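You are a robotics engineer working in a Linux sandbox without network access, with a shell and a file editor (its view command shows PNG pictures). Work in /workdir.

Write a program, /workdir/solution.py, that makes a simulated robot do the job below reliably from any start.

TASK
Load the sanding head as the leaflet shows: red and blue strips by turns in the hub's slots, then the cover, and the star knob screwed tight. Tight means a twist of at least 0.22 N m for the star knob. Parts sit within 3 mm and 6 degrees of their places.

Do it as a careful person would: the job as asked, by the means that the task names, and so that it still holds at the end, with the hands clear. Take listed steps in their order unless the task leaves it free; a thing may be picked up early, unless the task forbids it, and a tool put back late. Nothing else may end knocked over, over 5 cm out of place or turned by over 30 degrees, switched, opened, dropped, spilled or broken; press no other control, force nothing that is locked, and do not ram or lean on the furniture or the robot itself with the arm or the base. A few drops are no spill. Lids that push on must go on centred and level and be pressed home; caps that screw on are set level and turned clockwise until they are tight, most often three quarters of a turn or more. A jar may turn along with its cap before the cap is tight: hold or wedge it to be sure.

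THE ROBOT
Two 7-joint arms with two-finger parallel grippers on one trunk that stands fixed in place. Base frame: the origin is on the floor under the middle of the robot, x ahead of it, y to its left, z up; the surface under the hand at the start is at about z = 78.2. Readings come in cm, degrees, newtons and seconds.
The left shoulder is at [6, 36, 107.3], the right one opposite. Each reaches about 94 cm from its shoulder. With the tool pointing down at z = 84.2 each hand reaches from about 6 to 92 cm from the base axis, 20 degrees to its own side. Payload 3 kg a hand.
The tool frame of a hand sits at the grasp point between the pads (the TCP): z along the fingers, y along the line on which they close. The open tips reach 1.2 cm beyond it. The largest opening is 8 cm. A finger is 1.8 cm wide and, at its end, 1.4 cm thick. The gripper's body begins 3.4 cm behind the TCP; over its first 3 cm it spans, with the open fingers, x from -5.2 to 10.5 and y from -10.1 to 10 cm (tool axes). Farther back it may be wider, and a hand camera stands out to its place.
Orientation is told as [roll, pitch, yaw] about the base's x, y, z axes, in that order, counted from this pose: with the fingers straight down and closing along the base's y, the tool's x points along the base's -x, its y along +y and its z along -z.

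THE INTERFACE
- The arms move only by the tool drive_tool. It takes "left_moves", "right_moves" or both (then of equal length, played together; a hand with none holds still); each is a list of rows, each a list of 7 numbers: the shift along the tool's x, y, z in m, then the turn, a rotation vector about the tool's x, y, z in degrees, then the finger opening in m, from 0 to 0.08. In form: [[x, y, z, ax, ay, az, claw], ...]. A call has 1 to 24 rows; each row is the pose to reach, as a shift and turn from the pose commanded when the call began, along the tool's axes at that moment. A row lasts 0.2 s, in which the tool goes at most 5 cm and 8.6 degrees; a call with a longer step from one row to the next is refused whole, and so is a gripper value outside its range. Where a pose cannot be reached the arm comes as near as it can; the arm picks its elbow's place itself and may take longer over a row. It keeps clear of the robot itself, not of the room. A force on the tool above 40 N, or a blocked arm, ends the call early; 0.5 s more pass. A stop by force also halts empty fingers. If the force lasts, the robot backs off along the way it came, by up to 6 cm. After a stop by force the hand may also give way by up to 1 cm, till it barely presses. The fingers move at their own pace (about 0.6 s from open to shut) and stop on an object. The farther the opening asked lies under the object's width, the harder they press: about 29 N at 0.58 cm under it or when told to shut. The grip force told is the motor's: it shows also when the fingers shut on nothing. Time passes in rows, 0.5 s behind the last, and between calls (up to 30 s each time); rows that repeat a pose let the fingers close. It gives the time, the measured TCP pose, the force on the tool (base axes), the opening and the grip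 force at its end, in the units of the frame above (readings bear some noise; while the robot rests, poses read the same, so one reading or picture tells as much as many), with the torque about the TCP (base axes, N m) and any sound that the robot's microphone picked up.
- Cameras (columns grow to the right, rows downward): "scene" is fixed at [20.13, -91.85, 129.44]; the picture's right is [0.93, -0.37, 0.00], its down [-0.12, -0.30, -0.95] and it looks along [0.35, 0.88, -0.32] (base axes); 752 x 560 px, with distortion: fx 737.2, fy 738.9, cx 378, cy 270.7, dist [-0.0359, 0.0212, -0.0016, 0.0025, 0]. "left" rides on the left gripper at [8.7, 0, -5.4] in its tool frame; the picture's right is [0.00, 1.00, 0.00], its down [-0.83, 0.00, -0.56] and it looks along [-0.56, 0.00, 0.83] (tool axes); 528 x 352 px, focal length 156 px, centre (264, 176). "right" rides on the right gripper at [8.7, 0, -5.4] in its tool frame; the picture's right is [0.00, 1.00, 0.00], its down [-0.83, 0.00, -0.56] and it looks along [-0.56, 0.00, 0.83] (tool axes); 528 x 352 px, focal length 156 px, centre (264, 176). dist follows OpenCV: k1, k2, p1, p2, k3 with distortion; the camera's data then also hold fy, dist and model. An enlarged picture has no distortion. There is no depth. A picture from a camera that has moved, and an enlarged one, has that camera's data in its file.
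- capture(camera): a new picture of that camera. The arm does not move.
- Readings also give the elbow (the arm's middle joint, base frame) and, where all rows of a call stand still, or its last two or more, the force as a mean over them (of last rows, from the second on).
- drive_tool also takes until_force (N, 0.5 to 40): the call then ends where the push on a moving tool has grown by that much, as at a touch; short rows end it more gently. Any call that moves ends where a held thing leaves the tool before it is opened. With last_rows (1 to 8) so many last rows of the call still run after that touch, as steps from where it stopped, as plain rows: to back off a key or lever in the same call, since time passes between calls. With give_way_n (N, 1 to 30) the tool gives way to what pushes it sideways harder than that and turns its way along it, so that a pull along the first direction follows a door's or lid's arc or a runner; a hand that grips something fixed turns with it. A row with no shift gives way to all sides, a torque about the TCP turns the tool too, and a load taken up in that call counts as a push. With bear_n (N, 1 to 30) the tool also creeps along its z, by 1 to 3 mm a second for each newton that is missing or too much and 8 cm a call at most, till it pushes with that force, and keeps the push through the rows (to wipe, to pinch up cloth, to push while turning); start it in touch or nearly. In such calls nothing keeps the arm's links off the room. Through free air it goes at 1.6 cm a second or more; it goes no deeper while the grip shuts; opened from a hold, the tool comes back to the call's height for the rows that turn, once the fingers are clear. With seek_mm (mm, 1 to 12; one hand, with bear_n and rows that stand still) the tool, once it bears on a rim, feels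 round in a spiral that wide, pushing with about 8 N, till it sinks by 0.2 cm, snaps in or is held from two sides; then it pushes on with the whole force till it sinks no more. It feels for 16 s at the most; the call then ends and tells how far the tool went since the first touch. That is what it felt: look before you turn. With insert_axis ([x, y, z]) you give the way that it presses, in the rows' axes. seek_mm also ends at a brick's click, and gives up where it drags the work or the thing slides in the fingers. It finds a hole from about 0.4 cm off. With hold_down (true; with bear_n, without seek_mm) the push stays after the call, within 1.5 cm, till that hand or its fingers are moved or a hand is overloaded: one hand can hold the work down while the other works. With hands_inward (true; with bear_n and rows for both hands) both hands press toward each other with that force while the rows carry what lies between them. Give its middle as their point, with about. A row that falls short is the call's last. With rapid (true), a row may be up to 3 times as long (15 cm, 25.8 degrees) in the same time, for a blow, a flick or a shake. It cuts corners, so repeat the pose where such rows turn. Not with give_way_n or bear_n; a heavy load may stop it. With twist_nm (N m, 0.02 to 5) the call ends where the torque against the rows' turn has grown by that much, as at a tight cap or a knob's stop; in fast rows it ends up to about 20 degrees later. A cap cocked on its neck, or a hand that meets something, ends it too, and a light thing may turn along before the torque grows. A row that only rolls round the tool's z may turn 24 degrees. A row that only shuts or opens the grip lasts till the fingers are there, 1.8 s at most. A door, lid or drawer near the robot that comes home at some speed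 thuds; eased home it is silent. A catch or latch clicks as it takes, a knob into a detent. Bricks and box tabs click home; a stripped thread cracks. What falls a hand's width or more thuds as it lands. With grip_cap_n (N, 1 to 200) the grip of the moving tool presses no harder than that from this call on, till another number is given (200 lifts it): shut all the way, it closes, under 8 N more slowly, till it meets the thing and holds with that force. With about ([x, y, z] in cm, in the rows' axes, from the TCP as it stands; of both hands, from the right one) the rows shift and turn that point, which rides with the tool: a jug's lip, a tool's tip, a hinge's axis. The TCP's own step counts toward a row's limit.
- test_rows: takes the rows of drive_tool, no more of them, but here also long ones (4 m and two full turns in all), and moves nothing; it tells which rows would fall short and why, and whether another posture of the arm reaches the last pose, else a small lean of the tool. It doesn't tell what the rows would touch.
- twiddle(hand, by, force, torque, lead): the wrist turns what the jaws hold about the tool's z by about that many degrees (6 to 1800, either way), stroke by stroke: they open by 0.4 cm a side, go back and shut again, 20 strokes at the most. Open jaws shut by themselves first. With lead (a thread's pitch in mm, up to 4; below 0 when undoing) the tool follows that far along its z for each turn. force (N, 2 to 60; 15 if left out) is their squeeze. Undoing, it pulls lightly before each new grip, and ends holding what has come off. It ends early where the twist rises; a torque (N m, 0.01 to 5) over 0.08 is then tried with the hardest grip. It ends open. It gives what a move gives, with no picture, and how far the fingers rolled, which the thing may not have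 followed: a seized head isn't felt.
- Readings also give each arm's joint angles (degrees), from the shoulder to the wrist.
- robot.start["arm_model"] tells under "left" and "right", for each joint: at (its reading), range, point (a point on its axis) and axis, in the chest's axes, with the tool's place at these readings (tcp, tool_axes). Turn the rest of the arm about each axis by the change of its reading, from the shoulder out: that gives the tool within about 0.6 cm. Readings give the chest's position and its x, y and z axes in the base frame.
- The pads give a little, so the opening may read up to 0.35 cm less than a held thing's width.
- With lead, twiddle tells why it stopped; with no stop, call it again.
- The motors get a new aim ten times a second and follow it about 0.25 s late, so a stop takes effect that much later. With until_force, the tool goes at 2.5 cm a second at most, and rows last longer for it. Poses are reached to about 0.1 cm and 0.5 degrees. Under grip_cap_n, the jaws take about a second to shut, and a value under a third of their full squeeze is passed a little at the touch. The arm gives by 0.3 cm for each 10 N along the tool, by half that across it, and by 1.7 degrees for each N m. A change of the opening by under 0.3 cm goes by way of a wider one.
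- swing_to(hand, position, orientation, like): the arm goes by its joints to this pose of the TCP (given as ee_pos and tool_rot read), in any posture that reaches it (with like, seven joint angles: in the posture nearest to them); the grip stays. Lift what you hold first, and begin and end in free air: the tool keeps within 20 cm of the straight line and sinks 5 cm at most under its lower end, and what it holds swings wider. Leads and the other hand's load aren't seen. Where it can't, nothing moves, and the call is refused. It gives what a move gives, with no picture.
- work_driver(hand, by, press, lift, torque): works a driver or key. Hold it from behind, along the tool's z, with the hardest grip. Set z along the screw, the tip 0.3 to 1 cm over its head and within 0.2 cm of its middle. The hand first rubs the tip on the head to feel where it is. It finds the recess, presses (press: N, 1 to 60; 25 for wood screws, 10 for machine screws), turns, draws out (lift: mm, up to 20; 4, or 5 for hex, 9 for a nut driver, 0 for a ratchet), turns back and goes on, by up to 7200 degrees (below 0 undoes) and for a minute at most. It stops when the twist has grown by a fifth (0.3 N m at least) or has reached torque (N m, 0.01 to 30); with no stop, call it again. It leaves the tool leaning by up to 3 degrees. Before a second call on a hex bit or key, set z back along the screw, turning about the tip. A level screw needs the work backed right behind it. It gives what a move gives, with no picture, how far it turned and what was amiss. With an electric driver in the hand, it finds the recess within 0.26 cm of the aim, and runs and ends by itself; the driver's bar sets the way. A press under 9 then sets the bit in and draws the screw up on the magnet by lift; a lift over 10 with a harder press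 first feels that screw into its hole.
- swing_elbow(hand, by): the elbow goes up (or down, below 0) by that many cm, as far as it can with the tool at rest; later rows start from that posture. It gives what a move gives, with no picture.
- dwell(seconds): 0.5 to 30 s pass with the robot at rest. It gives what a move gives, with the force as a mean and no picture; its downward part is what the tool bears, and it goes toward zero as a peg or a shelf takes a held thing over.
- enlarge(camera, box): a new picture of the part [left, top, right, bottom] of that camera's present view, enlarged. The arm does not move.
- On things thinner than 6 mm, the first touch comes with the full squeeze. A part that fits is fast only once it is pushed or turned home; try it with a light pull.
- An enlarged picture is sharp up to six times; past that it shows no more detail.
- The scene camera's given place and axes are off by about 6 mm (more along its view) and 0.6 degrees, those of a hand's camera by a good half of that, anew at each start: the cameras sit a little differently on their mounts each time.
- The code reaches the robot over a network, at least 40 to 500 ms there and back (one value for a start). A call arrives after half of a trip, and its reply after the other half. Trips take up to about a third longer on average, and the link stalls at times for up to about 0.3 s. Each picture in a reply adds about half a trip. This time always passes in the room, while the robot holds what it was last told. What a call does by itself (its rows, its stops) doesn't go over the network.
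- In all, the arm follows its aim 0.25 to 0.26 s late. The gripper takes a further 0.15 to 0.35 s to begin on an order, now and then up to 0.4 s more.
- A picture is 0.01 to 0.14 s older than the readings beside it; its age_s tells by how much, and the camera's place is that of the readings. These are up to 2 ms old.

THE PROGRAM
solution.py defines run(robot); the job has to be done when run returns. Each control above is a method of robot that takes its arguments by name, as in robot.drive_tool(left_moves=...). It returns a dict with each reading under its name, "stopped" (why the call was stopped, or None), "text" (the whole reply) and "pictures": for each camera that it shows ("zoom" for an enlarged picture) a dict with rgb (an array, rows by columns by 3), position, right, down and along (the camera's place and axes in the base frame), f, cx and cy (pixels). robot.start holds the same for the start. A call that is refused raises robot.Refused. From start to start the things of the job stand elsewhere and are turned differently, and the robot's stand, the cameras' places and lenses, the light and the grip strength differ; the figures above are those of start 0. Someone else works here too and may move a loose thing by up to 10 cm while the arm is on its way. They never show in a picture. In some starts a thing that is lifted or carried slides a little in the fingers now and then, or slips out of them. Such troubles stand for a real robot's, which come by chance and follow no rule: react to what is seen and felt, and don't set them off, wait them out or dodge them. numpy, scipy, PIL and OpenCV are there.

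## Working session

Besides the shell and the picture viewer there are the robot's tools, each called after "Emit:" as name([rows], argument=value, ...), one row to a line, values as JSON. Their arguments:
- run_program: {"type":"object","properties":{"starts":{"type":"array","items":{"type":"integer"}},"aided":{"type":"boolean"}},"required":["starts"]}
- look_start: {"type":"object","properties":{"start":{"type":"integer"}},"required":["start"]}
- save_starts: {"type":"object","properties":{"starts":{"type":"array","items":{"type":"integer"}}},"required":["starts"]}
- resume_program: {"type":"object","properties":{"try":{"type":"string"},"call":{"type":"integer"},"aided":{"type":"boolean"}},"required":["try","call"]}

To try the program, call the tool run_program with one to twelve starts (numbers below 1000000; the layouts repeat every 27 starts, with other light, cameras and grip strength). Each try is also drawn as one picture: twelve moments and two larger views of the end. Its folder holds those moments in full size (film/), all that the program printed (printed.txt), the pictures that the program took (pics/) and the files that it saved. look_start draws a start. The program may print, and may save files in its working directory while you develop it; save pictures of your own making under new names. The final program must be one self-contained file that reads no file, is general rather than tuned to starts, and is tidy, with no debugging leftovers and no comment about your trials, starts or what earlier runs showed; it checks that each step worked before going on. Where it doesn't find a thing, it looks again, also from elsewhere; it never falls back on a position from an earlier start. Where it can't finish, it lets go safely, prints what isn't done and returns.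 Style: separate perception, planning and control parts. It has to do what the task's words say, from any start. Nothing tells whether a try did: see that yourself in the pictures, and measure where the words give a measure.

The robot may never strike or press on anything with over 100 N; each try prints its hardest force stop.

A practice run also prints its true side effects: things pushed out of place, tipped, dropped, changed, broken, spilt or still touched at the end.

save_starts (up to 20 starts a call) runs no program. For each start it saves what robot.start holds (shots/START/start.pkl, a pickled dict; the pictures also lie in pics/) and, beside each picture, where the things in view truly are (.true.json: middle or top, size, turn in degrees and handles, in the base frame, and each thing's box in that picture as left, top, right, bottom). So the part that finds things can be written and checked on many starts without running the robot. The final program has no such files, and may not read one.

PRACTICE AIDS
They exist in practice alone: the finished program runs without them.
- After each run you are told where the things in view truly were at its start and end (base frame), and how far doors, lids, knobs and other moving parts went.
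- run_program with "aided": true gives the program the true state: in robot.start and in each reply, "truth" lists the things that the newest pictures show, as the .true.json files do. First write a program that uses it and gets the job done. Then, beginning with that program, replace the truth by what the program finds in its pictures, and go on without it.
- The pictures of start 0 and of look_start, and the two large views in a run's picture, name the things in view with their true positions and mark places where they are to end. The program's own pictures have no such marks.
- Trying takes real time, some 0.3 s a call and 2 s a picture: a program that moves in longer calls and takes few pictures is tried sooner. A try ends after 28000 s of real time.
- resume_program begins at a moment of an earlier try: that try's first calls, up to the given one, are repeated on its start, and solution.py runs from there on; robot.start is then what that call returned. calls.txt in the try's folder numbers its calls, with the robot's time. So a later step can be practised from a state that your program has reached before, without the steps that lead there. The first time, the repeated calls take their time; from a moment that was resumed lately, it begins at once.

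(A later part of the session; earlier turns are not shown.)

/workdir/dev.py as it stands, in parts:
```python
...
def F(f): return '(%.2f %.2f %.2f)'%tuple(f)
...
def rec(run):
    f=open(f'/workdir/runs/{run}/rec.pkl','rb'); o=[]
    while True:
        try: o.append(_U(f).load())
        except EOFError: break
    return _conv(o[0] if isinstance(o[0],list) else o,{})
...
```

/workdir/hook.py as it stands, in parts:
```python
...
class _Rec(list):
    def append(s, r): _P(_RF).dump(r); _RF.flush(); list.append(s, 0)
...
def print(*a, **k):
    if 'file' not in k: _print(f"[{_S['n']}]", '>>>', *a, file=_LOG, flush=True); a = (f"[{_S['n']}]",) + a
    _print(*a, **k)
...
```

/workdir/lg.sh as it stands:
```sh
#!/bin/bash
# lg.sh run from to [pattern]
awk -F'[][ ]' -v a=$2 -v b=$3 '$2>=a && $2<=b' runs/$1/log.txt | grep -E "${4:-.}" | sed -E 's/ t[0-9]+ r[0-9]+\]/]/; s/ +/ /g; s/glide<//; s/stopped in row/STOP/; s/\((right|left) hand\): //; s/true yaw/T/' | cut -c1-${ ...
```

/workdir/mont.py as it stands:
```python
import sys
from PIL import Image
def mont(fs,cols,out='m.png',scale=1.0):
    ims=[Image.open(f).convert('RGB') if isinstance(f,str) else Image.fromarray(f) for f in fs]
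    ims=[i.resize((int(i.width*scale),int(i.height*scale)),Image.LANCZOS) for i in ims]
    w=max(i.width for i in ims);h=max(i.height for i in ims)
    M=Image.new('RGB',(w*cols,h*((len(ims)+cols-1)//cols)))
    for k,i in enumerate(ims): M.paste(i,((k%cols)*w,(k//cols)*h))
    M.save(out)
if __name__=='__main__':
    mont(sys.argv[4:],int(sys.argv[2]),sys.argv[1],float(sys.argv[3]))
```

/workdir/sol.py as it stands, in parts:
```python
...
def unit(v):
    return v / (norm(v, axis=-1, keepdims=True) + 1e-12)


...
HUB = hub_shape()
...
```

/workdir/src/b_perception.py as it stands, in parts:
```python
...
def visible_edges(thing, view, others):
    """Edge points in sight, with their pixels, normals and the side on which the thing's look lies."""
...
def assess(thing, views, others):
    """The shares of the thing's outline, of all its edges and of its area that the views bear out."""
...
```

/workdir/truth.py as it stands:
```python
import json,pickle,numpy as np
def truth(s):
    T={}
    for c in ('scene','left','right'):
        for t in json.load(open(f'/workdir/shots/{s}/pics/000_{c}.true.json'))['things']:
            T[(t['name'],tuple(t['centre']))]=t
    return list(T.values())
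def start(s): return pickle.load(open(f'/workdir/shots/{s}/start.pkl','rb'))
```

```bash
cd /workdir && W=220 ./lg.sh 029_start82 274 281; echo; W=220 ./lg.sh 029_start82 347 353; echo;  W=200 ./lg.sh 029_start76 231 242;  echo; W=200 ./lg.sh 029_start76 338 352
```

```text
[274] #83 track_hub hub [62.67 -7.5 86.8 ] yaw -89.9 tilt 0.0 (1.00 1.00 1.00) moved 0.17 0.0 | err [-0.03 -0.1 3. ] T -90.0 tilt 0
[274] #84 check_seat red [ 62.64 -12.85 84.2 ] yaw -89.9 tilt 0.4 (0.91 0.84 0.99) moved 0.06 0.4 | err [-0.06 -0.15 0. ] T -90.0 tilt 1
[274] #85 check_seat red [59.52 -3.2 84.21] yaw 125.8 tilt 0.3 (0.89 0.86 1.00) moved 0.04 0.4 | err [-0.08 0. 0.01] T 126.0 tilt 1
[274] #86 check_seat red [67.73 -9.11 84.24] yaw -17.4 tilt 0.4 (0.89 0.81 1.00) moved 0.03 0.7 | err [-0.07 -0.11 0.04] T -17.0 tilt 1
[274] #87 check_seat red [65.82 -3.2 84.21] yaw 54.1 tilt 0.5 (0.83 0.88 0.99) moved 0.04 0.5 | err [ 0.02 -0.1 0.01] T 54.0 tilt 179
[274] #88 check_seat red [57.6 -9.14 84.25] yaw -162.2 tilt 0.5 (0.92 0.87 0.99) moved 0.01 0.5 | err [-0.1 -0.04 0.05] T -162.0 tilt 1
[274] #89 check_seat blue [62.64 -2.18 84.19] yaw 89.8 tilt 0.5 (0.90 0.87 0.99) moved 0.06 0.5 | err [-0.06 -0.08 -0.01] T 90.0 tilt 1
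[274] #90 check_seat blue [57.59 -5.87 84.26] yaw 162.1 tilt 0.3 (0.86 0.81 0.93) moved 0.02 0.3 | err [-0.01 -0.07 0.06] T 162.0 tilt 1
[274] #91 check_seat blue [ 65.72 -11.86 84.24] yaw -57.3 tilt 0.1 (0.93 0.86 0.97) moved 0.10 3.3 | err [ 0.02 -0.06 -0.06] T -57.0 tilt 0
[274] #92 check_seat blue [ 59.56 -11.82 84.24] yaw -125.9 tilt 0.4 (0.89 0.88 0.95) moved 0.02 0.4 | err [-0.04 -0.02 0.04] T -126.0 tilt 1
[274] PLAN #93 right w5.2 c5.0 blue [ 86.92 -15.41 78.59] yaw 43.0 tilt 90.2 -> 3 lean 45/45 spare 1.5/11.0 roll -36/-79 1s
[275] travel<transfer r 24 [74.68, -9.09, 93.77] e w 6.09 F [-0.6, -0.5, 0.3] M [-0.01, 0.02, -0.05] q7 1 elb 126 
[276] travel<transfer r 21 [85.57, -13.86, 84.63] e w 6.09 F [-0.5, -1.0, 0.2] M [0.0, 0.03, 0.01] q7 -78 elb 113 
[277] #94 sight blue [ 86.95 -15.42 78.66] yaw 43.0 tilt 89.9 (1.00 0.96 0.97) moved 0.08 0.1 | err [-0.05 -0.02 0.06] T 43.0 tilt 90
[278] feel<close_on<pick r 18 [85.98, -13.87, 83.01] e w 6.09 F [0.1, 0.1, -0.6] M [0.01, 0.0, 0.05] q7 -78 elb 111 STOP 6 the arm was blocked 
[279] open_to<let_go<close_on r 1 [85.98, -13.88, 83.01] e w 6.09 F [0.0, 0.1, 0.5] M [0.01, 0.02, 0.02] q7 -78 elb 111 
[280] withdraw<let_go r 5 [85.93, -13.84, 87.41] e w 6.09 F [0.2, 1.1, 0.5] M [0.0, 0.01, 0.02] q7 -80 elb 114 
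[280] >>> Setback: the fingers did not close on the blue strip.
[281] travel<wide_views r 24 [82.74, -16.25, 101.24] e w 7.98 F [0.7, 0.3, 0.1] M [0.02, -0.02, 0.03] q7 -16 elb 125 

[347] #110 recognise
[347] #111 recognise blue [ 86.93 -15.41 78.58] yaw 43.0 tilt 90.1 (0.94 0.95 0.99) moved 0.09 2.3 | err [-0.07 -0.01 -0.02] T 43.0 tilt 90
[347] #112 recognise blue [ 86.93 -15.41 78.58] yaw 43.0 tilt 90.1 (0.94 0.95 0.99) moved 0.00 0.0 | err [-0.07 -0.01 -0.02] T 43.0 tilt 90
[347] #113 recognise blue [ 86.93 -15.41 78.58] yaw 43.0 tilt 90.1 (0.94 0.96 0.99) moved 0.00 0.0 | err [-0.07 -0.01 -0.02] T 43.0 tilt 90
[347] PLAN #114 right w5.2 c5.0 blue [ 86.93 -15.41 78.58] yaw 43.0 tilt 90.1 -> 3 lean 40/50 spare 1.4/10.7 roll -41/-82 1s
[348] travel<transfer r 16 [85.91, -13.97, 84.57] e w 6.09 F [-0.5, 0.6, 0.3] M [-0.01, 0.01, -0.04] q7 -82 elb 112 
[349] #115 sight blue [ 86.94 -15.39 78.66] yaw 43.1 tilt 89.8 (0.99 0.96 0.96) moved 0.08 0.4 | err [-0.06 0.01 0.06] T 43.0 tilt 90
[350] feel<close_on<pick r 18 [86.21, -14.22, 81.35] e w 6.09 F [0.1, 0.2, -0.1] M [-0.03, -0.02, -0.01] q7 -83 elb 109 STOP 11 the arm was blocke 
[351] open_to<let_go<close_on r 1 [86.21, -14.22, 81.34] e w 6.09 F [0.0, -0.2, 0.8] M [-0.03, -0.04, 0.0] q7 -83 elb 109 
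[352] withdraw<let_go r 5 [86.33, -14.24, 85.92] e w 6.09 F [-0.6, 0.0, 0.1] M [0.01, 0.03, -0.01] q7 -84 elb 112 
[352] >>> Setback: the fingers did not close on the blue strip.
[353] travel<wide_views r 24 [82.65, -16.55, 101.19] e w 8.0 F [-0.2, -0.1, 0.7] M [-0.05, 0.0, -0.01] q7 -16 elb 126 

[231] #74 track_load blue [72.52 -3.33 90.17] yaw 17.5 tilt 0.8 (0.78 0.83 0.97) moved 0.19 0.5 | err [-0.08 0.07 -0.03] T 17.0 tilt 0
[231] #75 track_hub hub [67.13 -5.52 86.77] yaw -92.3 tilt 0.1 (0.00 0.99 0.00) moved 0.54 2.2 | err [-0.37 -0.52 2.97] T -90.0 tilt 0
[231] #76 track_hub+ hub [67.13 -5.52 86.77] yaw -92.3 tilt 0.1 (0.00 0.99 0.00) moved 0.53 2.2 | err [-0.37 -0.52 2.97] T -90.0 tilt 0
[232] travel<put l 24 [46.33, -1.27, 94.76] e w 5.12 F [0.2, 0.0, 0.6] M [-0.01, 0.01, 0.02] q7 -37 elb 135 
[233] travel<put l 7 [46.67, -1.01, 80.74] e w 5.12 F [1.2, -1.2, 1.0] M [0.02, 0.03, 0.01] q7 -35 elb 128 
[234] #77 track_load blue [47.6 -0.02 79.6 ] yaw -45.1 tilt 90.3 (0.99 0.91 0.96) moved 0.02 0.2 | err [-0.1 -0.02 0. ] T -45.0 tilt 91
[235] insert<put l 2 [46.68, -0.96, 80.11] e w 5.12 F [0.1, 0.2, 0.0] M [0.03, 0.01, 0.0] q7 -35 elb 127 
[236] feel<lower<insert l 6 [46.5, -1.02, 79.84] e w 5.12 F [0.1, -0.3, 1.2] M [0.01, 0.03, 0.05] q7 -35 elb 127 STOP 4 the force on the too 
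[237] feel<set_down<put_back l 7 [46.52, -1.02, 79.84] e w 5.12 F [-0.4, -0.1, -0.3] M [0.0, -0.01, 0.02] q7 -35 elb 127 STOP 2 the force on the too 
[238] open_to<let_go<set_down l 1 [46.52, -1.02, 79.84] e w 6.11 F [0.1, -0.3, 0.5] M [-0.01, -0.02, 0.0] q7 -35 elb 127 
[239] withdraw<let_go l 5 [46.43, -1.0, 84.38] e w 6.11 F [-0.2, 0.4, 0.3] M [0.0, 0.0, 0.0] q7 -39 elb 130 
[239] >>> Setback: the hub is not where it was.
[240] travel<wide_views l 24 [61.0, 1.34, 101.14] e w 7.99 F [0.4, 0.5, 0.0] M [0.03, 0.03, 0.02] q7 12 elb 134 
[241] travel<wide_views l 14 [70.41, 2.94, 101.26] e w 7.99 F [-0.4, 0.2, -0.1] M [0.01, -0.01, -0.04] q7 48 elb 130 

[338] travel<put l 6 [72.21, -2.26, 91.89] e w 5.09 F [-0.3, 0.8, 0.8] M [-0.01, -0.02, -0.03] q7 -34 elb 107 
[339] #98 track_load blue [72.51 -3.33 90.52] yaw 17.9 tilt 0.7 (0.78 0.78 0.97) moved 0.18 0.4 | err [-0.09 0.07 -0.08] T 18.0 tilt 0
[339] #99 track_hub hub [67.57 -3.92 86.78] yaw -89.6 tilt 0.2 (0.89 0.89 0.00) moved 1.12 0.4 | err [0.07 1.08 2.98] T -90.0 tilt 0
[339] #100 track_hub+ hub [67.41 -3.67 86.78] yaw -85.4 tilt 0.2 (0.88 0.88 0.20) moved 0.45 4.5 | err [-0.09 1.33 2.98] T -90.0 tilt 0
[340] insert<put l 3 [71.84, -0.64, 90.99] e w 5.09 F [-0.6, -0.1, 0.0] M [-0.01, -0.01, -0.02] q7 -25 elb 109 
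[341] feel<lower<insert l 12 [71.81, -0.49, 90.61] e w 5.09 F [-0.1, -0.5, 0.7] M [0.0, 0.02, 0.01] q7 -26 elb 109 STOP 6 the force on the too 
[342] insert<put<transfer l 2 [72.22, -0.36, 88.11] e w 5.09 F [-0.3, 0.8, 0.2] M [-0.01, -0.02, 0.02] q7 -30 elb 107 STOP 2 it sank and bears ag 
[343] feel<lower<insert l 1 [72.22, -0.35, 88.11] e w 5.09 F [0.5, 0.5, 0.5] M [0.01, 0.0, 0.03] q7 -30 elb 107 
[344] open_to<let_go<transfer l 1 [72.21, -0.36, 88.11] e w 6.12 F [1.7, -0.7, 0.2] M [-0.02, -0.03, -0.01] q7 -30 elb 107 
[345] withdraw<let_go l 5 [72.18, -0.29, 92.64] e w 6.12 F [-0.4, -0.6, 0.6] M [0.04, 0.02, 0.02] q7 -28 elb 110 
[346] #101 check_seat blue [72.33 -1.63 85.24] yaw 22.3 tilt 0.2 (0.57 0.46 0.00) moved 0.21 0.3 | err [-1.77 -5.03 6.14] T -34.0 tilt 84
[347] travel<close_views l 24 [67.28, -6.76, 93.75] e w 8.0 F [-0.4, 0.1, -0.5] M [0.0, -0.02, 0.04] q7 -126 elb 117 
[348] travel<close_views l 1 [67.34, -6.64, 93.76] e w 8.0 F [-0.9, 0.4, 1.0] M [0.01, 0.04, 0.01] q7 -126 elb 117 
[350] travel<close_views l 21 [63.66, -4.42, 93.77] e w 8.0 F [-0.3, -0.1, 0.3] M [-0.01, -0.02, 0.01] q7 -19 elb 122 
[352] travel<close_views l 21 [66.06, -1.0, 93.81] e w 8.0 F [1.0, -0.5, 0.2] M [0.0, -0.01, 0.01] q7 79 elb 125 
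```

```bash
cd /workdir && cat src/b_perception.py
```

```text
# =============================================================================
# Perception: from pictures to poses; nothing here moves the robot
# =============================================================================

Matches = namedtuple("Matches", "points pixels normals found outline offsets")
Fit = namedtuple("Fit", "outline edges area")

FREE = (1.0, 1.0, 1.0, 15, 15, 15)          # how far a pose may be off: cm along and degrees about x, y, z
UPRIGHT = (1.0, 1.0, 0.03, 0.2, 0.2, 15)
LEVEL = (1.0, 1.0, 1.0, 1, 1, 10)

# Changes of pose from which a fit is tried again if it came out poor.
SHOVED = lattice((-0.9, 0, 0.9), (-0.9, 0, 0.9), [0], [0], [0], [0])
SLID = lattice((-0.6, 0, 0.6), [0], (0, 0.7), [0], (-10, 0, 10), [0])       # between the pads, in the tool's axes
MISJUDGED = 0.8 * np.concatenate([np.eye(3, 6), -np.eye(3, 6)])


def camera_pose(picture):
    left, _, right = np.linalg.svd(np.column_stack([picture[k] for k in ("right", "down", "along")]))
    return frame(picture["position"], left @ right)


class View:
    """A picture with its camera's pose and the gripper that stands in it."""

    def __init__(self, picture, mount_error=np.eye(4), gripper=()):
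        self.rgb = picture["rgb"]
        self.pose = camera_pose(picture) @ mount_error
        self.focal = picture["f"]
        self.centre = np.array([picture["cx"], picture["cy"]]) - 0.5
        self.size = np.array(self.rgb.shape[1::-1])
        self.gripper = list(gripper)

    @property
    def eye(self):
        return self.pose[:3, 3]

    @property
    def matrix(self):
        """Takes a direction in the base frame to homogeneous pixels."""
        lens = np.array([[self.focal, 0, self.centre[0]], [0, self.focal, self.centre[1]], [0, 0, 1]])
        return lens @ self.pose[:3, :3].T

    def project(self, points):
        local = (points - self.eye) @ self.pose[:3, :3]
        return self.centre + self.focal * local[..., :2] / np.maximum(local[..., 2:], 1e-3)

    def rays(self, pixels):
        return unit(np.column_stack([(pixels - self.centre) / self.focal, np.ones(len(pixels))]) @ self.pose[:3, :3].T)

    def holds(self, pixels, margin=3):
        return ((pixels > margin) & (pixels < self.size - 1 - margin)).all(-1)

    def pixels_per_cm(self, point):
        return self.focal / max(3.0, (point - self.eye) @ self.pose[:3, 2])

    @cached_property
    def lab(self):
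        return cv2.GaussianBlur(cv2.cvtColor(self.rgb.astype(np.float32) / 255, cv2.COLOR_RGB2Lab), (0, 0), 0.8)

    @cached_property
    def tones(self):
        """Redness, coolness and lightness as log ratios, counted from those of the bench's wood."""
        red, green, blue = cv2.split(np.log(cv2.GaussianBlur(self.rgb.astype(np.float32), (0, 0), 0.6) + 8))
        tones = np.stack([red - green, blue - red, green])
        wood = (tones[0] < 0.4) & (tones[1] < -0.27) & (tones[1] > -0.8)
        usual = np.median(tones[:, wood], 1) if wood.mean() > 0.03 else np.array([0.17, -0.44, 4.8])
        return tones - usual.astype(np.float32)[:, None, None]

    def contrast(self, look):
        """A picture that is higher on surfaces of this look than beside them."""
        redness, coolness, lightness = self.tones
        return {RED: 1.6 * redness + 0.6 * coolness, BLUE: coolness, BLACK: -lightness - redness,
                METAL: lightness + redness + coolness}[look]

    def evidence(self, look):
        """From -1 (not this look) to 1 (this look), for each pixel."""
        _, coolness, lightness = self.tones
        red = self.contrast(RED) - 0.36
        blue = np.minimum(coolness - 0.78, coolness - 0.62 - 0.7 * lightness)
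        grey = coolness - 0.25
        unpainted = -np.maximum(red, blue)
        margin = {RED: red, BLUE: blue,
                  BLACK: np.minimum(np.maximum(np.minimum(grey, 0.3 - lightness), -0.9 - lightness), unpainted),
                  METAL: np.minimum(np.minimum(grey, lightness + 0.2), unpainted)}[look]
        return np.clip(margin / 0.1, -1, 1)


def sample(image, pixels, mode=cv2.INTER_LINEAR):
    """The picture's values at a two-dimensional array of pixels; zero outside it."""
    return cv2.remap(image, np.clip(pixels, -9, 9000).astype(np.float32), None, mode)


# ---- Fitting a model to the edges in pictures -------------------------------

def visible_edges(thing, view, others):
    """Edge points in sight, with their pixels, normals and the side on which the thing's look lies."""
    edges = thing.shape.edges
    sight = edges.points - apply(inv(thing.pose), view.eye)
    front_a, front_b = dot(sight, edges.normal_a) < 0, dot(sight, edges.normal_b) < 0
    sharp = dot(edges.normal_a, edges.normal_b) < 0.8
    shown = np.where(sharp, front_a | front_b, front_a ^ front_b)
    shown &= np.abs(dot(unit(sight), edges.tangents)) < 0.98
    points = apply(thing.pose, edges.points)
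    pixels = view.project(points)
    shown &= view.holds(pixels)
    scene = [thing] + list(others) + view.gripper
    depth, _ = first_hit(scene, view.eye, view.rays(pixels[shown]))
    shown[shown] = depth > norm(sight[shown], axis=1) - 0.05
    points, pixels = points[shown], pixels[shown]
    along = unit(view.project(points + 0.01 * edges.tangents[shown] @ thing.pose[:3, :3].T) - pixels)
    normals = np.column_stack([along[:, 1], -along[:, 0]])
    ahead, behind = (first_hit(scene, view.eye, view.rays(pixels + step * normals))[1] == thing.look
                     for step in (1.2, -1.2))
    return points, pixels, normals, ahead.astype(int) - behind


def match_edges(thing, view, others, reach):
    """Seek each visible edge point's edge in the picture, up to `reach` cm to either side."""
    points, pixels, normals, side = visible_edges(thing, view, others)
    if len(points) == 0:
        return Matches(points, pixels, normals, side > 0, side > 0, side * 1.0)
    span = max(2.0, reach * view.pixels_per_cm(thing.position))
    steps = np.arange(-math.ceil(span) - 1.5, math.ceil(span) + 1.6, 0.5)
    lines = pixels[:, None] + steps[:, None] * normals[:, None]
    colours = sample(view.lab, lines, cv2.INTER_CUBIC)
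    slope = norm(colours[:, 3:-1] - colours[:, 1:-3], axis=2)
    before, peak, after = slope[:, :-2], slope[:, 1:-1], slope[:, 2:]
    contrast = sample(view.contrast(thing.look), lines)
    rise = (contrast[:, 6:] - contrast[:, :-6]) * side[:, None]
    score = np.where(side[:, None] == 0, 1.0, np.clip(rise / 0.4, 0, 1) * (rise > 0.06))
    score = score * np.sqrt(peak) * (peak >= after) * (peak > before) * (peak > 1.0)
    score *= np.exp(-0.5 * (steps[3:-3] / span) ** 2) * view.holds(lines[:, 3:-3])
    best = np.arange(len(points)), score.argmax(1)
    bend = np.minimum(before[best] - 2 * peak[best] + after[best], -1e-6)
    offsets = steps[3:-3][best[1]] + np.clip(0.25 * (before[best] - after[best]) / bend, -0.5, 0.5)
    return Matches(points, pixels + offsets[:, None] * normals, normals, score[best] > 0, side != 0, offsets)


def refine(thing, views, others, slack=FREE, about=None, reaches=(0.5, 0.4, 0.25, 0.15, 0.07, 0.04)):
    """The thing, moved so that its edges lie on those in the views.

    `slack` says how far it may be off along and about the axes of the frame `about`.
    """
    about = frame(thing.position) if about is None else about
    local, change = inv(about) @ thing.pose, np.zeros(6)
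    for reach in reaches:
        rows, misses = [], []
        for view in views:
            match = match_edges(thing, view, others, reach)
            used = match.found & (match.outline | (reach < 0.1))
            points = match.points[used]
            own = apply(inv(about), points)
            moved = np.array([view.project(apply(about @ nudge(0.01 * axis), own)) for axis in np.eye(6)])
            scale = max(0.7, reach * view.pixels_per_cm(thing.position) / 4)
            rows.append(dot(moved - view.project(points), match.normals[used]).T / 0.01 / scale)
            misses.append(match.offsets[used] / scale)
        rows, misses = np.concatenate(rows), np.concatenate(misses)
        prior, step = 4 / np.square(slack), np.zeros(6)
        for softness in (9, 4, 2, 1, 1):
            weights = 1 / (1 + (misses - rows @ step) ** 2 / softness)
            pull = rows.T @ (weights * misses) - prior * change
            step = np.linalg.solve(rows.T * weights @ rows + np.diag(prior), pull)
        change += step
        thing = thing.at(about @ nudge(change) @ local)
    return thing


def assess(thing, views, others):
    """The shares of the thing's outline, of all its edges and of its area that the views bear out."""
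    outline, edges, area = [], [], []
    tolerance = 0.04 if len(views) == 1 else 0.06
    for view in views:
        match = match_edges(thing, view, others, 1.5 * tolerance)
        close = match.found & (np.abs(match.offsets) < max(1.0, tolerance * view.pixels_per_cm(thing.position)))
        outline += list(close[match.outline])
        edges += list(close)
        corners = view.project(thing.corners)
        pixels = lattice(*np.linspace(corners.min(0), corners.max(0), 32).T)
        pixels = pixels[view.holds(pixels)]
        hidden_at = first_hit(list(others) + view.gripper, view.eye, view.rays(pixels))[0]
        hits = [first_hit([thing], view.eye, view.rays(pixels + step)) for step in lattice(both(1.5), both(1.5))]
        inside = np.all([(look == thing.look) & (depth < hidden_at) for depth, look in hits], 0)
        if inside.any():
            area += list(sample(view.evidence(thing.look), pixels[inside][None])[0] > -0.9)
    return Fit(*(sum(hits) / max(len(hits), 15) for hits in (outline, edges, area)))


def convincing(fit):
    return fit.outline > 0.55 and fit.edges > 0.45 and sum(fit) > 1.7


def best_fit(guesses, views, others, slack=FREE, about=None):
    """Refine each guess, and give the one that the views bear out best, with its fit."""
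    things = [refine(guess, views, others, slack, about) for guess in guesses]
    return max(((thing, assess(thing, views, others)) for thing in things), key=lambda pair: sum(pair[1]))


def track(thing, views, others, slack, changes, about=None):
    """The thing as the views show it near its supposed pose, with its fit."""
    about = frame(thing.position) if about is None else about
    seen, fit = best_fit([thing], views, others, slack, about)
    if sum(fit) < 2.4:
        guesses = [thing.at(about @ nudge(change) @ inv(about) @ thing.pose) for change in changes]
        rival, rival_fit = best_fit(guesses, views, others, slack, about)
        if sum(rival_fit) > sum(fit) + 0.1:
            return rival, rival_fit
    return seen, fit


# ---- Finding things with no good guess --------------------------------------

def hub_guesses(views, low, high, scale, count):
    """The likeliest poses of the hub within a rectangle, by the pattern of its top face."""
    xs, ys = (np.arange(a - 4.4, b + 4.4, 1 / scale) for a, b in zip(low, high))
    plane = lattice(xs, ys, [HUB_TOP_Z]).reshape(len(xs), len(ys), 3)
    images = [sample(view.contrast(METAL), view.project(plane)) for view in views]
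    half = int(4.4 * scale)
    ticks = np.arange(-half, half + 1) / scale
    in_sight = np.array([view.holds(view.project(plane[half:-half, half:-half])) for view in views])
    yaws, scores = np.arange(-108, -72, 4.0), []
    for yaw in yaws:
        _, look = first_hit([Thing(HUB, turn(Z, yaw))], 300 * Z, unit(lattice(ticks, ticks, [-300])))
        pattern = cv2.GaussianBlur((look == METAL).reshape(len(ticks), -1).astype(np.float32), (0, 0), 1.0)
        likeness = [cv2.matchTemplate(image, pattern, cv2.TM_CCOEFF_NORMED) for image in images]
        scores.append((np.maximum(likeness, 0) ** 3 * in_sight).sum(0))
    best, guesses = np.max(scores, 0), []
    for _ in range(count):
        i, j = np.unravel_index(best.argmax(), best.shape)
        yaw = yaws[np.argmax([score[i, j] for score in scores])]
        guesses.append(Thing(HUB, frame(plane[i + half, j + half]) @ turn(Z, yaw), METAL))
        cv2.circle(best, (int(j), int(i)), half, -1, -1)
    return guesses


def calibrate(sightings):
    """The error of a hand camera's mount and the hub, from (view, hub as it appears there) pairs."""
    data = []
    for view, hub in sightings:
        match = match_edges(hub, view, [], 0.05)
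        data.append((view, apply(inv(hub.pose), match.points[match.found]),
                     match.pixels[match.found], match.normals[match.found], heading(hub.pose[:3, 0])))
    first = sightings[0][1]
    yaw = heading(first.pose[:3, 0])

    def hub_pose(x):
        return frame((x[6], x[7], HUB_TOP_Z)) @ turn(Z, x[8])

    def misses(x):
        out = [x[:6] / 0.3]
        for view, points, pixels, normals, seen_yaw in data:
            slots_on = seen_yaw - yaw - wrapped(seen_yaw - yaw, 360 / SLOTS)
            seeming = view.pose @ inv(nudge(x[:6])) @ inv(view.pose) @ hub_pose(x) @ turn(Z, slots_on)
            out.append(dot(view.project(apply(seeming, points)) - pixels, normals))
        return np.concatenate(out)

    result = least_squares(misses, np.r_[np.zeros(6), first.position[:2], yaw], loss="soft_l1")
    return nudge(result.x[:6]), first.at(hub_pose(result.x))


def unexplained(view, look, others, rays, height):
    """The evidence along rays; NaN where they meet a known thing that has the same look or is above this height."""
    pixels, flat = view.project(view.eye + rays), rays.reshape(-1, 3)
    depth, looks = first_hit(list(others) + view.gripper, view.eye, flat)
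    known = (looks == look) | (view.eye[2] + np.minimum(depth, 1e3) * flat[:, 2] > height)
    return np.where(known.reshape(rays.shape[:2]) | ~view.holds(pixels, 1), np.nan, sample(view.evidence(look), pixels))


def likely_places(look, views, others, clutter, low, high, heights):
    """Scored points, the best first, at which the views agree on a patch of this look that is nothing known."""
    xs, ys = (np.arange(a, b, 0.5) for a, b in zip(low, high))
    support, bulky = Relief().including(others).widened(2.0), clutter.bulky().widened(2.0)
    blur = 4.0 if look == METAL else 2.0
    layers = []
    for z in heights:
        points = lattice(xs, ys, [z]).reshape(len(xs), len(ys), 3)
        votes = np.full((len(views), len(xs), len(ys)), -1.0, np.float32)
        hinted = sum(sample(view.evidence(look), view.project(points)) > 0 for view in views) >= 2
        hinted &= z < support.height(points) + 4.5
        if hinted.any():
            for vote, view in zip(votes, views):
                vote[hinted] = unexplained(view, look, others, unit(points[hinted][:, None] - view.eye), z + 0.2)[:, 0]
        agreed = np.clip(np.nansum(votes + 1, 0) / (2 * np.isfinite(votes).sum(0) + 1), 0, 1) ** 4
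        agreed *= np.where(bulky.height(points) > BENCH_Z + 1, 0.2, 1.0)
        layers.append(cv2.GaussianBlur(agreed, (0, 0), blur) - cv2.GaussianBlur(agreed, (0, 0), 3.5 * blur))
    best = np.max(layers, 0)
    peaks = np.argwhere((best == ndimage.maximum_filter(best, 7)) & (best > 0.05))
    peaks = sorted(peaks, key=lambda cell: -best[tuple(cell)])
    return [(best[i, j], np.array([xs[i], ys[j], heights[np.argmax([layer[i, j] for layer in layers])]]))
            for i, j in peaks]


def pose_guesses(look, views, others, place, attitudes, spread, count, cell=0.25):
    """The poses near a place whose silhouettes agree best with the views, one for each attitude."""
    shape = SHAPES[look]
    shifts = lattice(*(np.arange(-half, half + 0.01, cell) for half in spread))
    inner, border = math.ceil(1.1 * shape.radius / cell), math.ceil(norm(spread) / cell) + 1
    ticks = np.arange(-inner - border, inner + border + 1) * cell
    windows = []
    for view in views:
        sight = place - view.eye
        across = unit(np.cross(view.pose[:3, 1], sight))
        axes = np.array([across, np.cross(unit(sight), across)])
        rays = unit(sight + lattice(ticks, ticks) @ axes).reshape(len(ticks), len(ticks), 3)
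        evidence = np.nan_to_num(unexplained(view, look, others, rays, place[2] + 1)).astype(np.float32)
        cells = tuple(np.round(shifts @ axes.T / cell).astype(int).T + border)
        windows.append((sight, rays[border:-border, border:-border].reshape(-1, 3), evidence, cells))
    ranked = []
    for attitude in attitudes:
        rotation, score = attitude[:3, :3], 0
        for sight, rays, evidence, cells in windows:
            pattern = shape.cast(-sight @ rotation, rays @ rotation)[1] == look
            pattern = pattern.reshape(2 * inner + 1, -1).astype(np.float32)
            score = score + cv2.matchTemplate(evidence, pattern, cv2.TM_CCORR)[cells]
        ranked.append((score.max(), part(look, frame(place + shifts[score.argmax()]) @ attitude)))
    return [thing for _, thing in sorted(ranked, key=lambda pair: -pair[0])[:count]]


def directions(step, farthest):
    """Rotations that tip z evenly to all sides, by up to `farthest` degrees."""
    for tilt in np.arange(0, farthest + 1, step):
        count = max(1, round(360 * math.sin(math.radians(tilt)) / step))
        for k in range(count):
            yield turn(Z, 360 * k / count) @ turn(X, tilt)


def all_attitudes(look):
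    """The ways in which a part may lie, save those that its symmetry makes alike."""
    if look == METAL:
        return list(directions(12, 180))
    if look == BLACK:
        return [tip @ turn(Z, spin) for tip in directions(15, 180) for spin in (0, 15, 30, 45)]
    return [tip @ turn(Z, spin) @ turn(X, 90) for tip in directions(15, 90) for spin in range(0, 360, 15)]


def lookalikes(thing):
    """The thing in the poses that its silhouette hardly tells apart."""
    if thing.look in (RED, BLUE):       # the painted face is nearly square
        middle, angles = frame(-0.25 * X), (0, 90, 180, 270)
    else:                               # the disc hides the boss, the star hides the stem
        middle, angles = frame((-0.6 if thing.look == METAL else 0.72) * Z), (0, 180)
    return [thing.at(thing.pose @ middle @ turn(Y, angle) @ inv(middle)) for angle in angles]


def has_room(thing, others):
    """Whether a part could be where it seems to be: neither sunk into the bench nor inside something else."""
    points = apply(thing.pose, PART_SKINS[thing.look])
    depths = [BENCH_Z - points[:, 2]] + [other.shape.depth(apply(inv(other.pose), points)) for other in others]
    return np.mean(np.max(depths, 0) > 0.25) < 0.3


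def in_sight(thing, views, others):
    """Whether enough of a part shows to go by."""
    shown, at_best = (sum(len(visible_edges(thing, view, hiding)[0]) for view in views) for hiding in (others, []))
    return shown > 0.2 * at_best


def upright_guesses(colour, views, others, place):
    """A strip as it may stand in a pocket near a place: either way round."""
    attitudes = [turn(Z, yaw) for yaw in range(0, 360, 6)]
    guess, = pose_guesses(colour, views, others, np.r_[place[:2], POCKET_Z], attitudes, (2, 2, 0), 1, cell=0.2)
    return [guess, guess.at(guess.pose @ frame(-0.5 * X) @ turn(Z, 180))]


def recognise(look, views, others, place):
    """The part that close views show near a place, in whatever attitude; or None."""
    guesses = pose_guesses(look, views, others, place, all_attitudes(look), (2.4, 2.4, 2.1), 40, cell=0.3)
    attitudes = [frame(rotation=guess.pose[:3, :3]) for guess in guesses]
    guesses = pose_guesses(look, views, others, guesses[0].position, attitudes, (0.9, 0.9, 0.9), 5, cell=0.15)
    if look in (RED, BLUE):
        guesses += upright_guesses(look, views, others, place)
    thing, _ = best_fit(guesses, views, others)
    thing, _ = best_fit(lookalikes(thing), views, others)
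    thing, fit = track(thing, views, others, FREE, MISJUDGED, thing.pose)
    return thing if convincing(fit) and has_room(thing, others) and in_sight(thing, views, others) else None


def standing_strips(views, hub):
    """The strips that stand upright round the hub, as wide views show them."""
    middle, strips = hub.position[:2], []
    for colour in (RED, BLUE):
        leads = likely_places(colour, views, [hub], Relief(), middle - (22, 34), middle + (22, 34), [POCKET_Z + 1])
        for _, place in leads:
            if all(norm(place[:2] - strip.position[:2]) > 3.2 for strip in strips):
                near = sorted(views, key=lambda view: norm(view.eye - place))[:4]
                strip, fit = best_fit(upright_guesses(colour, near, [hub], place), near, [hub] + strips, UPRIGHT)
                if fit.area > 0.5:
                    strips.append(strip)
    return strips


def boards_under(strips, hub):
    """The parts boards, from the rows in which their strips stand."""
    boards = []
    for strip in strips:
        offsets = apply(inv(strip.pose), [other.position for other in strips])
        row = apply(strip.pose, offsets[(np.abs(offsets[:, 0]) < 3) & (np.abs(offsets[:, 1]) < 2.4 * POCKET_PITCH)])
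        if len(row) == 5:
            middle = np.r_[row.mean(0)[:2], POCKET_Z]
            along = np.linalg.svd(row - row.mean(0))[2][0]
            pose = frame(middle) @ turn(Z, heading(along) + 90)
            boards.append(Thing(BOARDS[1 if pose[:3, 0] @ (middle - hub.position) > 0 else -1], pose))
    return boards


# ---- The heights of everything else on the bench ----------------------------

class Relief:
    """Heights over the bench on a grid."""

    CELL = 0.2
    LOW, HIGH = np.array([20.0, -75.0]), np.array([125.0, 75.0])

    def __init__(self, heights=None):
        cells = np.round((self.HIGH - self.LOW) / self.CELL).astype(int)
        self.heights = np.full(cells, BENCH_Z, np.float32) if heights is None else heights

    def cells(self, points):
        index = ((points[..., :2] - self.LOW) / self.CELL).astype(np.int32)
        return tuple(np.clip(index[..., k], 0, self.heights.shape[k] - 1) for k in (0, 1))

    def height(self, points):
        return self.heights[self.cells(points)]

    def overlap(self, points):
        """How deep the deepest of these points lies under the surface."""
        return float((self.height(points) - points[:, 2]).max())

    def including(self, things):
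        heights = self.heights.copy()
        for thing in things:
            rows, columns = (np.arange(index.min(), index.max() + 1) for index in self.cells(thing.corners))
            ground = (lattice(rows, columns, [0]) + 0.5) * self.CELL + np.r_[self.LOW, thing.position[2]]
            sky = thing.position + 1000 * Z
            rays = unit(ground - sky)
            tops = sky[2] + first_hit([thing], sky, rays)[0] * rays[:, 2]
            patch = np.ix_(rows, columns)
            heights[patch] = np.maximum(heights[patch], tops.reshape(len(rows), -1))
        return Relief(heights)

    def widened(self, margin):
        size = 2 * round(margin / self.CELL) + 1
        return Relief(cv2.dilate(self.heights, cv2.getStructuringElement(cv2.MORPH_ELLIPSE, (size, size))))

    def bulky(self):
        """Only the bumps that are larger than any part."""
        bumps, _ = ndimage.label(self.heights > BENCH_Z + 1)
        large = np.bincount(bumps.ravel())[bumps] * self.CELL ** 2 > 50
        return Relief(np.where(large, self.heights, np.float32(BENCH_Z)))

    def without(self, things):
        """With the bumps that these things made taken out."""
        tops = Relief().including(things).widened(1.8).heights
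        return Relief(np.where((tops > BENCH_Z) & (self.heights < tops + 2.5), np.float32(BENCH_Z), self.heights))

    def tidied(self, things):
        """With no small bumps on or near these things, and with the gaps in what is left bridged."""
        known = Relief().including(things).widened(3.0).heights > BENCH_Z
        heights = np.where(known, self.bulky().heights, self.heights)
        bridged = cv2.morphologyEx(heights, cv2.MORPH_CLOSE, cv2.getStructuringElement(cv2.MORPH_ELLIPSE, (31, 31)))
        return Relief(np.where(known, heights, bridged))


def texture(view):
    """The picture's fine pattern at even contrast, blank where the gripper stands."""
    grey = np.log(view.rgb.astype(np.float32) + 12).mean(2)
    fine = cv2.GaussianBlur(grey, (0, 0), 0.7) - cv2.GaussianBlur(grey, (0, 0), 2.5)
    fine /= np.sqrt(cv2.GaussianBlur(fine * fine, (0, 0), 2.5) + 0.006 ** 2)
    columns, rows = (np.arange(2, size, 4) for size in view.size)
    own = first_hit(view.gripper, view.eye, view.rays(lattice(columns, rows)))[1].reshape(len(columns), -1).T
    own = cv2.dilate(np.ascontiguousarray(own, np.uint8), np.ones((5, 5), np.uint8))
    return fine * (cv2.resize(own, tuple(view.size), interpolation=cv2.INTER_NEAREST) == NOTHING)


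def depth_map(view, pattern, neighbours):
    """Depth for each pixel by a plane sweep against (view, pattern) neighbours; NaN where unsure."""
    back = inv(view.matrix)
    best, depth = np.full(pattern.shape, 1.1, np.float32), np.full(pattern.shape, np.nan, np.float32)
    for nearness in np.linspace(1 / 70, 1 / 11, 130):
        score = 0
        for other, other_pattern in neighbours:
            warp = other.matrix @ (back + nearness * np.outer(view.eye - other.eye, Z))
            seen = cv2.warpPerspective(other_pattern, warp, tuple(view.size),
                                       flags=cv2.INTER_LINEAR | cv2.WARP_INVERSE_MAP)
            score = score + np.maximum(cv2.blur(pattern * seen, (7, 7)), 0.1)
        depth[score > best] = 1 / nearness
        best = np.maximum(best, score)
    return depth


def relief_from(views):
    """What stands on the bench, from the depths on which at least three views agree."""
    patterns = [texture(view) for view in views]
    depths = []
    for view, pattern in zip(views, patterns):
        by_distance = sorted(zip(views, patterns), key=lambda pair: norm(pair[0].eye - view.eye))
        depths.append(depth_map(view, pattern, by_distance[1:5]))
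    cloud = []
    for view, depth in zip(views, depths):
        rows, columns = np.nonzero(np.isfinite(depth))
        rays = np.column_stack([columns, rows, np.ones(len(rows))]) @ inv(view.matrix).T
        points, votes = view.eye + depth[rows, columns, None] * rays, 0
        for other, other_depth in zip(views, depths):
            pixels = other.project(points)
            column, row = np.clip(np.round(pixels), 0, other.size - 1).astype(int).T
            expected = (points - other.eye) @ other.pose[:3, 2]
            votes = votes + (other.holds(pixels, 0) & (np.abs(other_depth[row, column] - expected) < 0.02 * expected))
        cloud.append(points[votes >= 3])
    edges = [np.arange(a, b + 0.01, 0.5) for a, b in zip([*Relief.LOW, BENCH_Z + 1.8], [*Relief.HIGH, BENCH_Z + 30])]
    counts = np.histogramdd(np.concatenate(cloud), edges)[0]
    groups, _ = ndimage.label(counts >= 2, np.ones((3, 3, 3)))
    solid = (groups > 0) & (np.bincount(groups.ravel())[groups] >= 40)     # small specks are false matches
    tops = np.where(solid, edges[2][:-1] + 0.25, BENCH_Z).max(2).astype(np.float32)
    tops = cv2.medianBlur(cv2.morphologyEx(tops, cv2.MORPH_CLOSE, np.ones((3, 3), np.uint8)), 3)
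    return Relief(cv2.resize(tops, Relief().heights.shape[::-1], interpolation=cv2.INTER_NEAREST))
```

```bash
cd /workdir && cat dev.py t10.py ed.py; ls runs | cut -d_ -f1 | uniq -c; du -sh runs; df -h . | tail -1; free -m
```

```text
from sol import *
import pickle,time
from mont import mont
from lib0 import rot_of
from truth import truth,start
np.set_printoptions(precision=2,suppress=True,linewidth=170)
def oldview(x,fix=np.zeros(6)):
    side=x[1]; r=x[2]; pics=x[3]['pictures']; tool=frame(r[side+'_ee_pos'],rot_of(r[side+'_tool_rot']))
    v=View(pics.get('zoom') or pics[side],nudge(fix),gripper_things(tool,r[side+'_width'])); v.tool=tool; return v
def overlay(v,things,others=(),k=2):
    im=cv2.resize(v.rgb,None,fx=k,fy=k,interpolation=cv2.INTER_CUBIC)
    for t in things:
        _,px,_,side=visible_edges(t,v,[o for o in list(others)+list(things) if o is not t])
        for p,s in zip(px,side): cv2.circle(im,tuple(np.round((p+.5)*k-.5).astype(int).tolist()),1 if k>1 else 0,(0,255,0) if s else (255,255,0),-1)
    return im
def F(f): return '(%.2f %.2f %.2f)'%tuple(f)
def D(t): return f'{t.position} yaw {heading(t.pose[:3,0]):.1f} tilt {np.degrees(np.arccos(np.clip(t.pose[2,2],-1,1))):.1f}'
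def reliefim(r): return cv2.applyColorMap(np.clip((r.heights-77)*14,0,255).astype(np.uint8),cv2.COLORMAP_TURBO)[...,::-1].copy()
_SH = {'hub': HUB, 'finger': FINGER, 'palm': PALM, **{f's{k}': v for k, v in SHAPES.items()}, **{f'b{k}': v for k, v in BOARDS.items()}}
class _U(pickle.Unpickler):
    def persistent_load(self,k): return _SH[k]
def _conv(o,memo):
    if id(o) in memo: return memo[id(o)]
    r=o
    if isinstance(o,dict):
        d={k:_conv(v,memo) for k,v in o.items()}; k=d.pop('_',None); r=d
        if k in('View','Thing'): r=object.__new__(globals()[k]); r.__dict__.update(d)
        elif k=='Relief': r=Relief(np.where(d['heights']<78.3,np.float32(BENCH_Z),d['heights'].astype(np.float32)))
    elif isinstance(o,(list,tuple)): r=type(o)(_conv(v,memo) for v in o)
    memo[id(o)]=r; return r
def rec(run):
    f=open(f'/workdir/runs/{run}/rec.pkl','rb'); o=[]
    while True:
        try: o.append(_U(f).load())
        except EOFError: break
    return _conv(o[0] if isinstance(o[0],list) else o,{})
def evim(v,look): return np.repeat(((v.evidence(look)+1)*127).astype(np.uint8)[...,None],3,2)
from dev import *
import sys
for run in sys.argv[1:]:
    R=rec(run)
    for k,r in enumerate(R):
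        if r[0]=='recognise' and r[3][0] in (RED,BLUE):
            t=recognise(*r[3]); print(run,k,r[3][3],t and (D(t),F(assess(t,r[3][1],r[3][2]))))
def sub(f,a,b,n=1):
    f='/workdir/'+{'a':'src/a_models.py','b':'src/b_perception.py','c':'src/c_planning.py','d':'src/d_control.py','e':'src/e_job.py'}.get(f,f)
    s=open(f).read(); assert s.count(a)==n,(f,a,s.count(a)); open(f,'w').write(s.replace(a,b))
      1 003
      1 004
      1 005
      3 006
      1 007
      2 008
      1 009
      3 010
      3 011
      2 012
      1 013
      1 014
      1 015
      4 016
     12 017
      1 018
      1 019
      1 020
      6 021
      1 022
      1 023
      1 024
      1 025
      1 026
      8 027
      8 028
      8 029
6.2G	runs
/dev/vda        252G  7.6G   74G  10% /
               total        used        free      shared  buff/cache   available
Mem:            3984         334        3622          13         265        3650
Swap:              0           0           0
```

```bash
cd /workdir && cat > t11.py <<'E'
from dev import *
import sys,glob,os
rows=[]
for d in sorted(glob.glob('runs/02[89]_*')+glob.glob('runs/017_*')):
    run=os.path.basename(d)
    try: R=rec(run)
    except Exception as e: print(run,e); continue
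    for k,r in enumerate(R):
        if r[0]=='fit' and r[1]=='track_hub' and len(r[4])==1 and r[-1]:
            v=r[4][0]; t=r[8]; g=r[3][0]
            T=r[-1]; T=T.get('things') if isinstance(T,dict) else T
            c=[x for x in T if ('slotted hub' if t.shape is HUB else 'cover') in x['name']]
            if not c: continue
            e=norm((t.position-c[0]['centre'])[:2]); e0=norm((g.position-c[0]['centre'])[:2])
            el=np.degrees(np.arcsin(unit(v.eye-g.position)[2]))
            n=len(visible_edges(g,v,r[5])[0])
            rows.append((el,e,e0,n,run,k,t.shape is HUB,F(assess(t,[v],r[5]))))
rows.sort()
for r in rows[:22]: print('%.0f e %.2f prior %.2f n %d'%r[:4],*r[4:])
print(len(rows)); 
for r in sorted(rows,key=lambda r:-r[1])[:10]: print('%.0f e %.2f prior %.2f n %d'%r[:4],*r[4:])
print('prior')
for r in sorted(rows,key=lambda r:-r[2])[:6]: print('%.0f e %.2f prior %.2f n %d'%r[:4],*r[4:])
E
python t11.py
```

```text
017_start27 [Errno 2] No such file or directory: '/workdir/runs/017_start27/rec.pkl'
017_start28 [Errno 2] No such file or directory: '/workdir/runs/017_start28/rec.pkl'
017_start32 [Errno 2] No such file or directory: '/workdir/runs/017_start32/rec.pkl'
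017_start35 [Errno 2] No such file or directory: '/workdir/runs/017_start35/rec.pkl'
017_start43 [Errno 2] No such file or directory: '/workdir/runs/017_start43/rec.pkl'
028_start60 list index out of range
028_start76 list index out of range
028_start77 list index out of range
028_start78 list index out of range
028_start79 list index out of range
028_start80 list index out of range
028_start82 list index out of range
028_start84 list index out of range
-1 e 0.64 prior 0.10 n 57 029_start76 75 True (0.00 0.99 0.00)
-0 e 0.19 prior 0.10 n 76 029_start76 87 True (0.00 0.99 0.00)
0 e 1.08 prior 0.11 n 228 029_start76 99 True (0.89 0.89 0.00)
1 e 0.65 prior 0.09 n 241 029_start60 60 True (0.74 0.77 0.00)
3 e 0.13 prior 1.14 n 252 029_start60 63 True (0.78 0.78 0.00)
3 e 0.28 prior 0.22 n 252 029_start60 66 True (0.71 0.71 0.00)
3 e 0.45 prior 0.11 n 252 029_start82 142 True (0.84 0.80 0.40)
11 e 0.15 prior 0.09 n 190 029_start60 147 False (0.65 0.69 0.77)
11 e 0.07 prior 0.07 n 188 017_start40 90 False (0.77 0.84 0.78)
12 e 0.06 prior 0.11 n 273 029_start76 131 True (0.98 0.98 1.00)
14 e 0.07 prior 0.07 n 257 029_start79 50 True (0.93 0.91 1.00)
18 e 0.04 prior 0.06 n 274 029_start84 138 True (1.00 1.00 1.00)
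29 e 0.06 prior 0.06 n 180 029_start78 69 True (0.99 0.99 1.00)
32 e 0.04 prior 0.05 n 246 029_start82 80 True (1.00 1.00 1.00)
33 e 0.04 prior 0.05 n 138 029_start84 62 True (1.00 1.00 1.00)
33 e 0.05 prior 0.06 n 142 017_start31 37 True (0.99 0.99 1.00)
33 e 0.08 prior 0.05 n 99 029_start78 47 True (0.92 0.92 1.00)
33 e 0.03 prior 0.04 n 133 017_start41 26 True (0.98 0.98 1.00)
34 e 0.02 prior 0.05 n 144 017_start48 31 True (0.98 0.98 1.00)
34 e 0.09 prior 0.05 n 126 029_start77 33 True (0.98 0.98 1.00)
34 e 0.01 prior 0.05 n 255 017_start48 80 True (0.97 0.97 1.00)
34 e 0.11 prior 0.09 n 129 029_start77 38 True (1.00 0.99 1.00)
180
0 e 1.08 prior 0.11 n 228 029_start76 99 True (0.89 0.89 0.00)
1 e 0.65 prior 0.09 n 241 029_start60 60 True (0.74 0.77 0.00)
-1 e 0.64 prior 0.10 n 57 029_start76 75 True (0.00 0.99 0.00)
3 e 0.45 prior 0.11 n 252 029_start82 142 True (0.84 0.80 0.40)
3 e 0.28 prior 0.22 n 252 029_start60 66 True (0.71 0.71 0.00)
-0 e 0.19 prior 0.10 n 76 029_start76 87 True (0.00 0.99 0.00)
36 e 0.16 prior 0.11 n 128 017_start40 46 True (1.00 1.00 1.00)
37 e 0.15 prior 0.10 n 114 017_start36 47 True (0.96 0.96 1.00)
37 e 0.15 prior 0.07 n 126 017_start36 22 True (0.99 0.99 1.00)
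11 e 0.15 prior 0.09 n 190 029_start60 147 False (0.65 0.69 0.77)
prior
3 e 0.13 prior 1.14 n 252 029_start60 63 True (0.78 0.78 0.00)
71 e 0.03 prior 0.32 n 259 029_start60 79 True (0.99 0.99 1.00)
75 e 0.11 prior 0.31 n 263 029_start79 74 True (1.00 1.00 1.00)
3 e 0.28 prior 0.22 n 252 029_start60 66 True (0.71 0.71 0.00)
76 e 0.02 prior 0.16 n 259 017_start40 51 True (0.98 0.98 1.00)
75 e 0.08 prior 0.15 n 263 017_start36 52 True (0.99 0.99 1.00)
```

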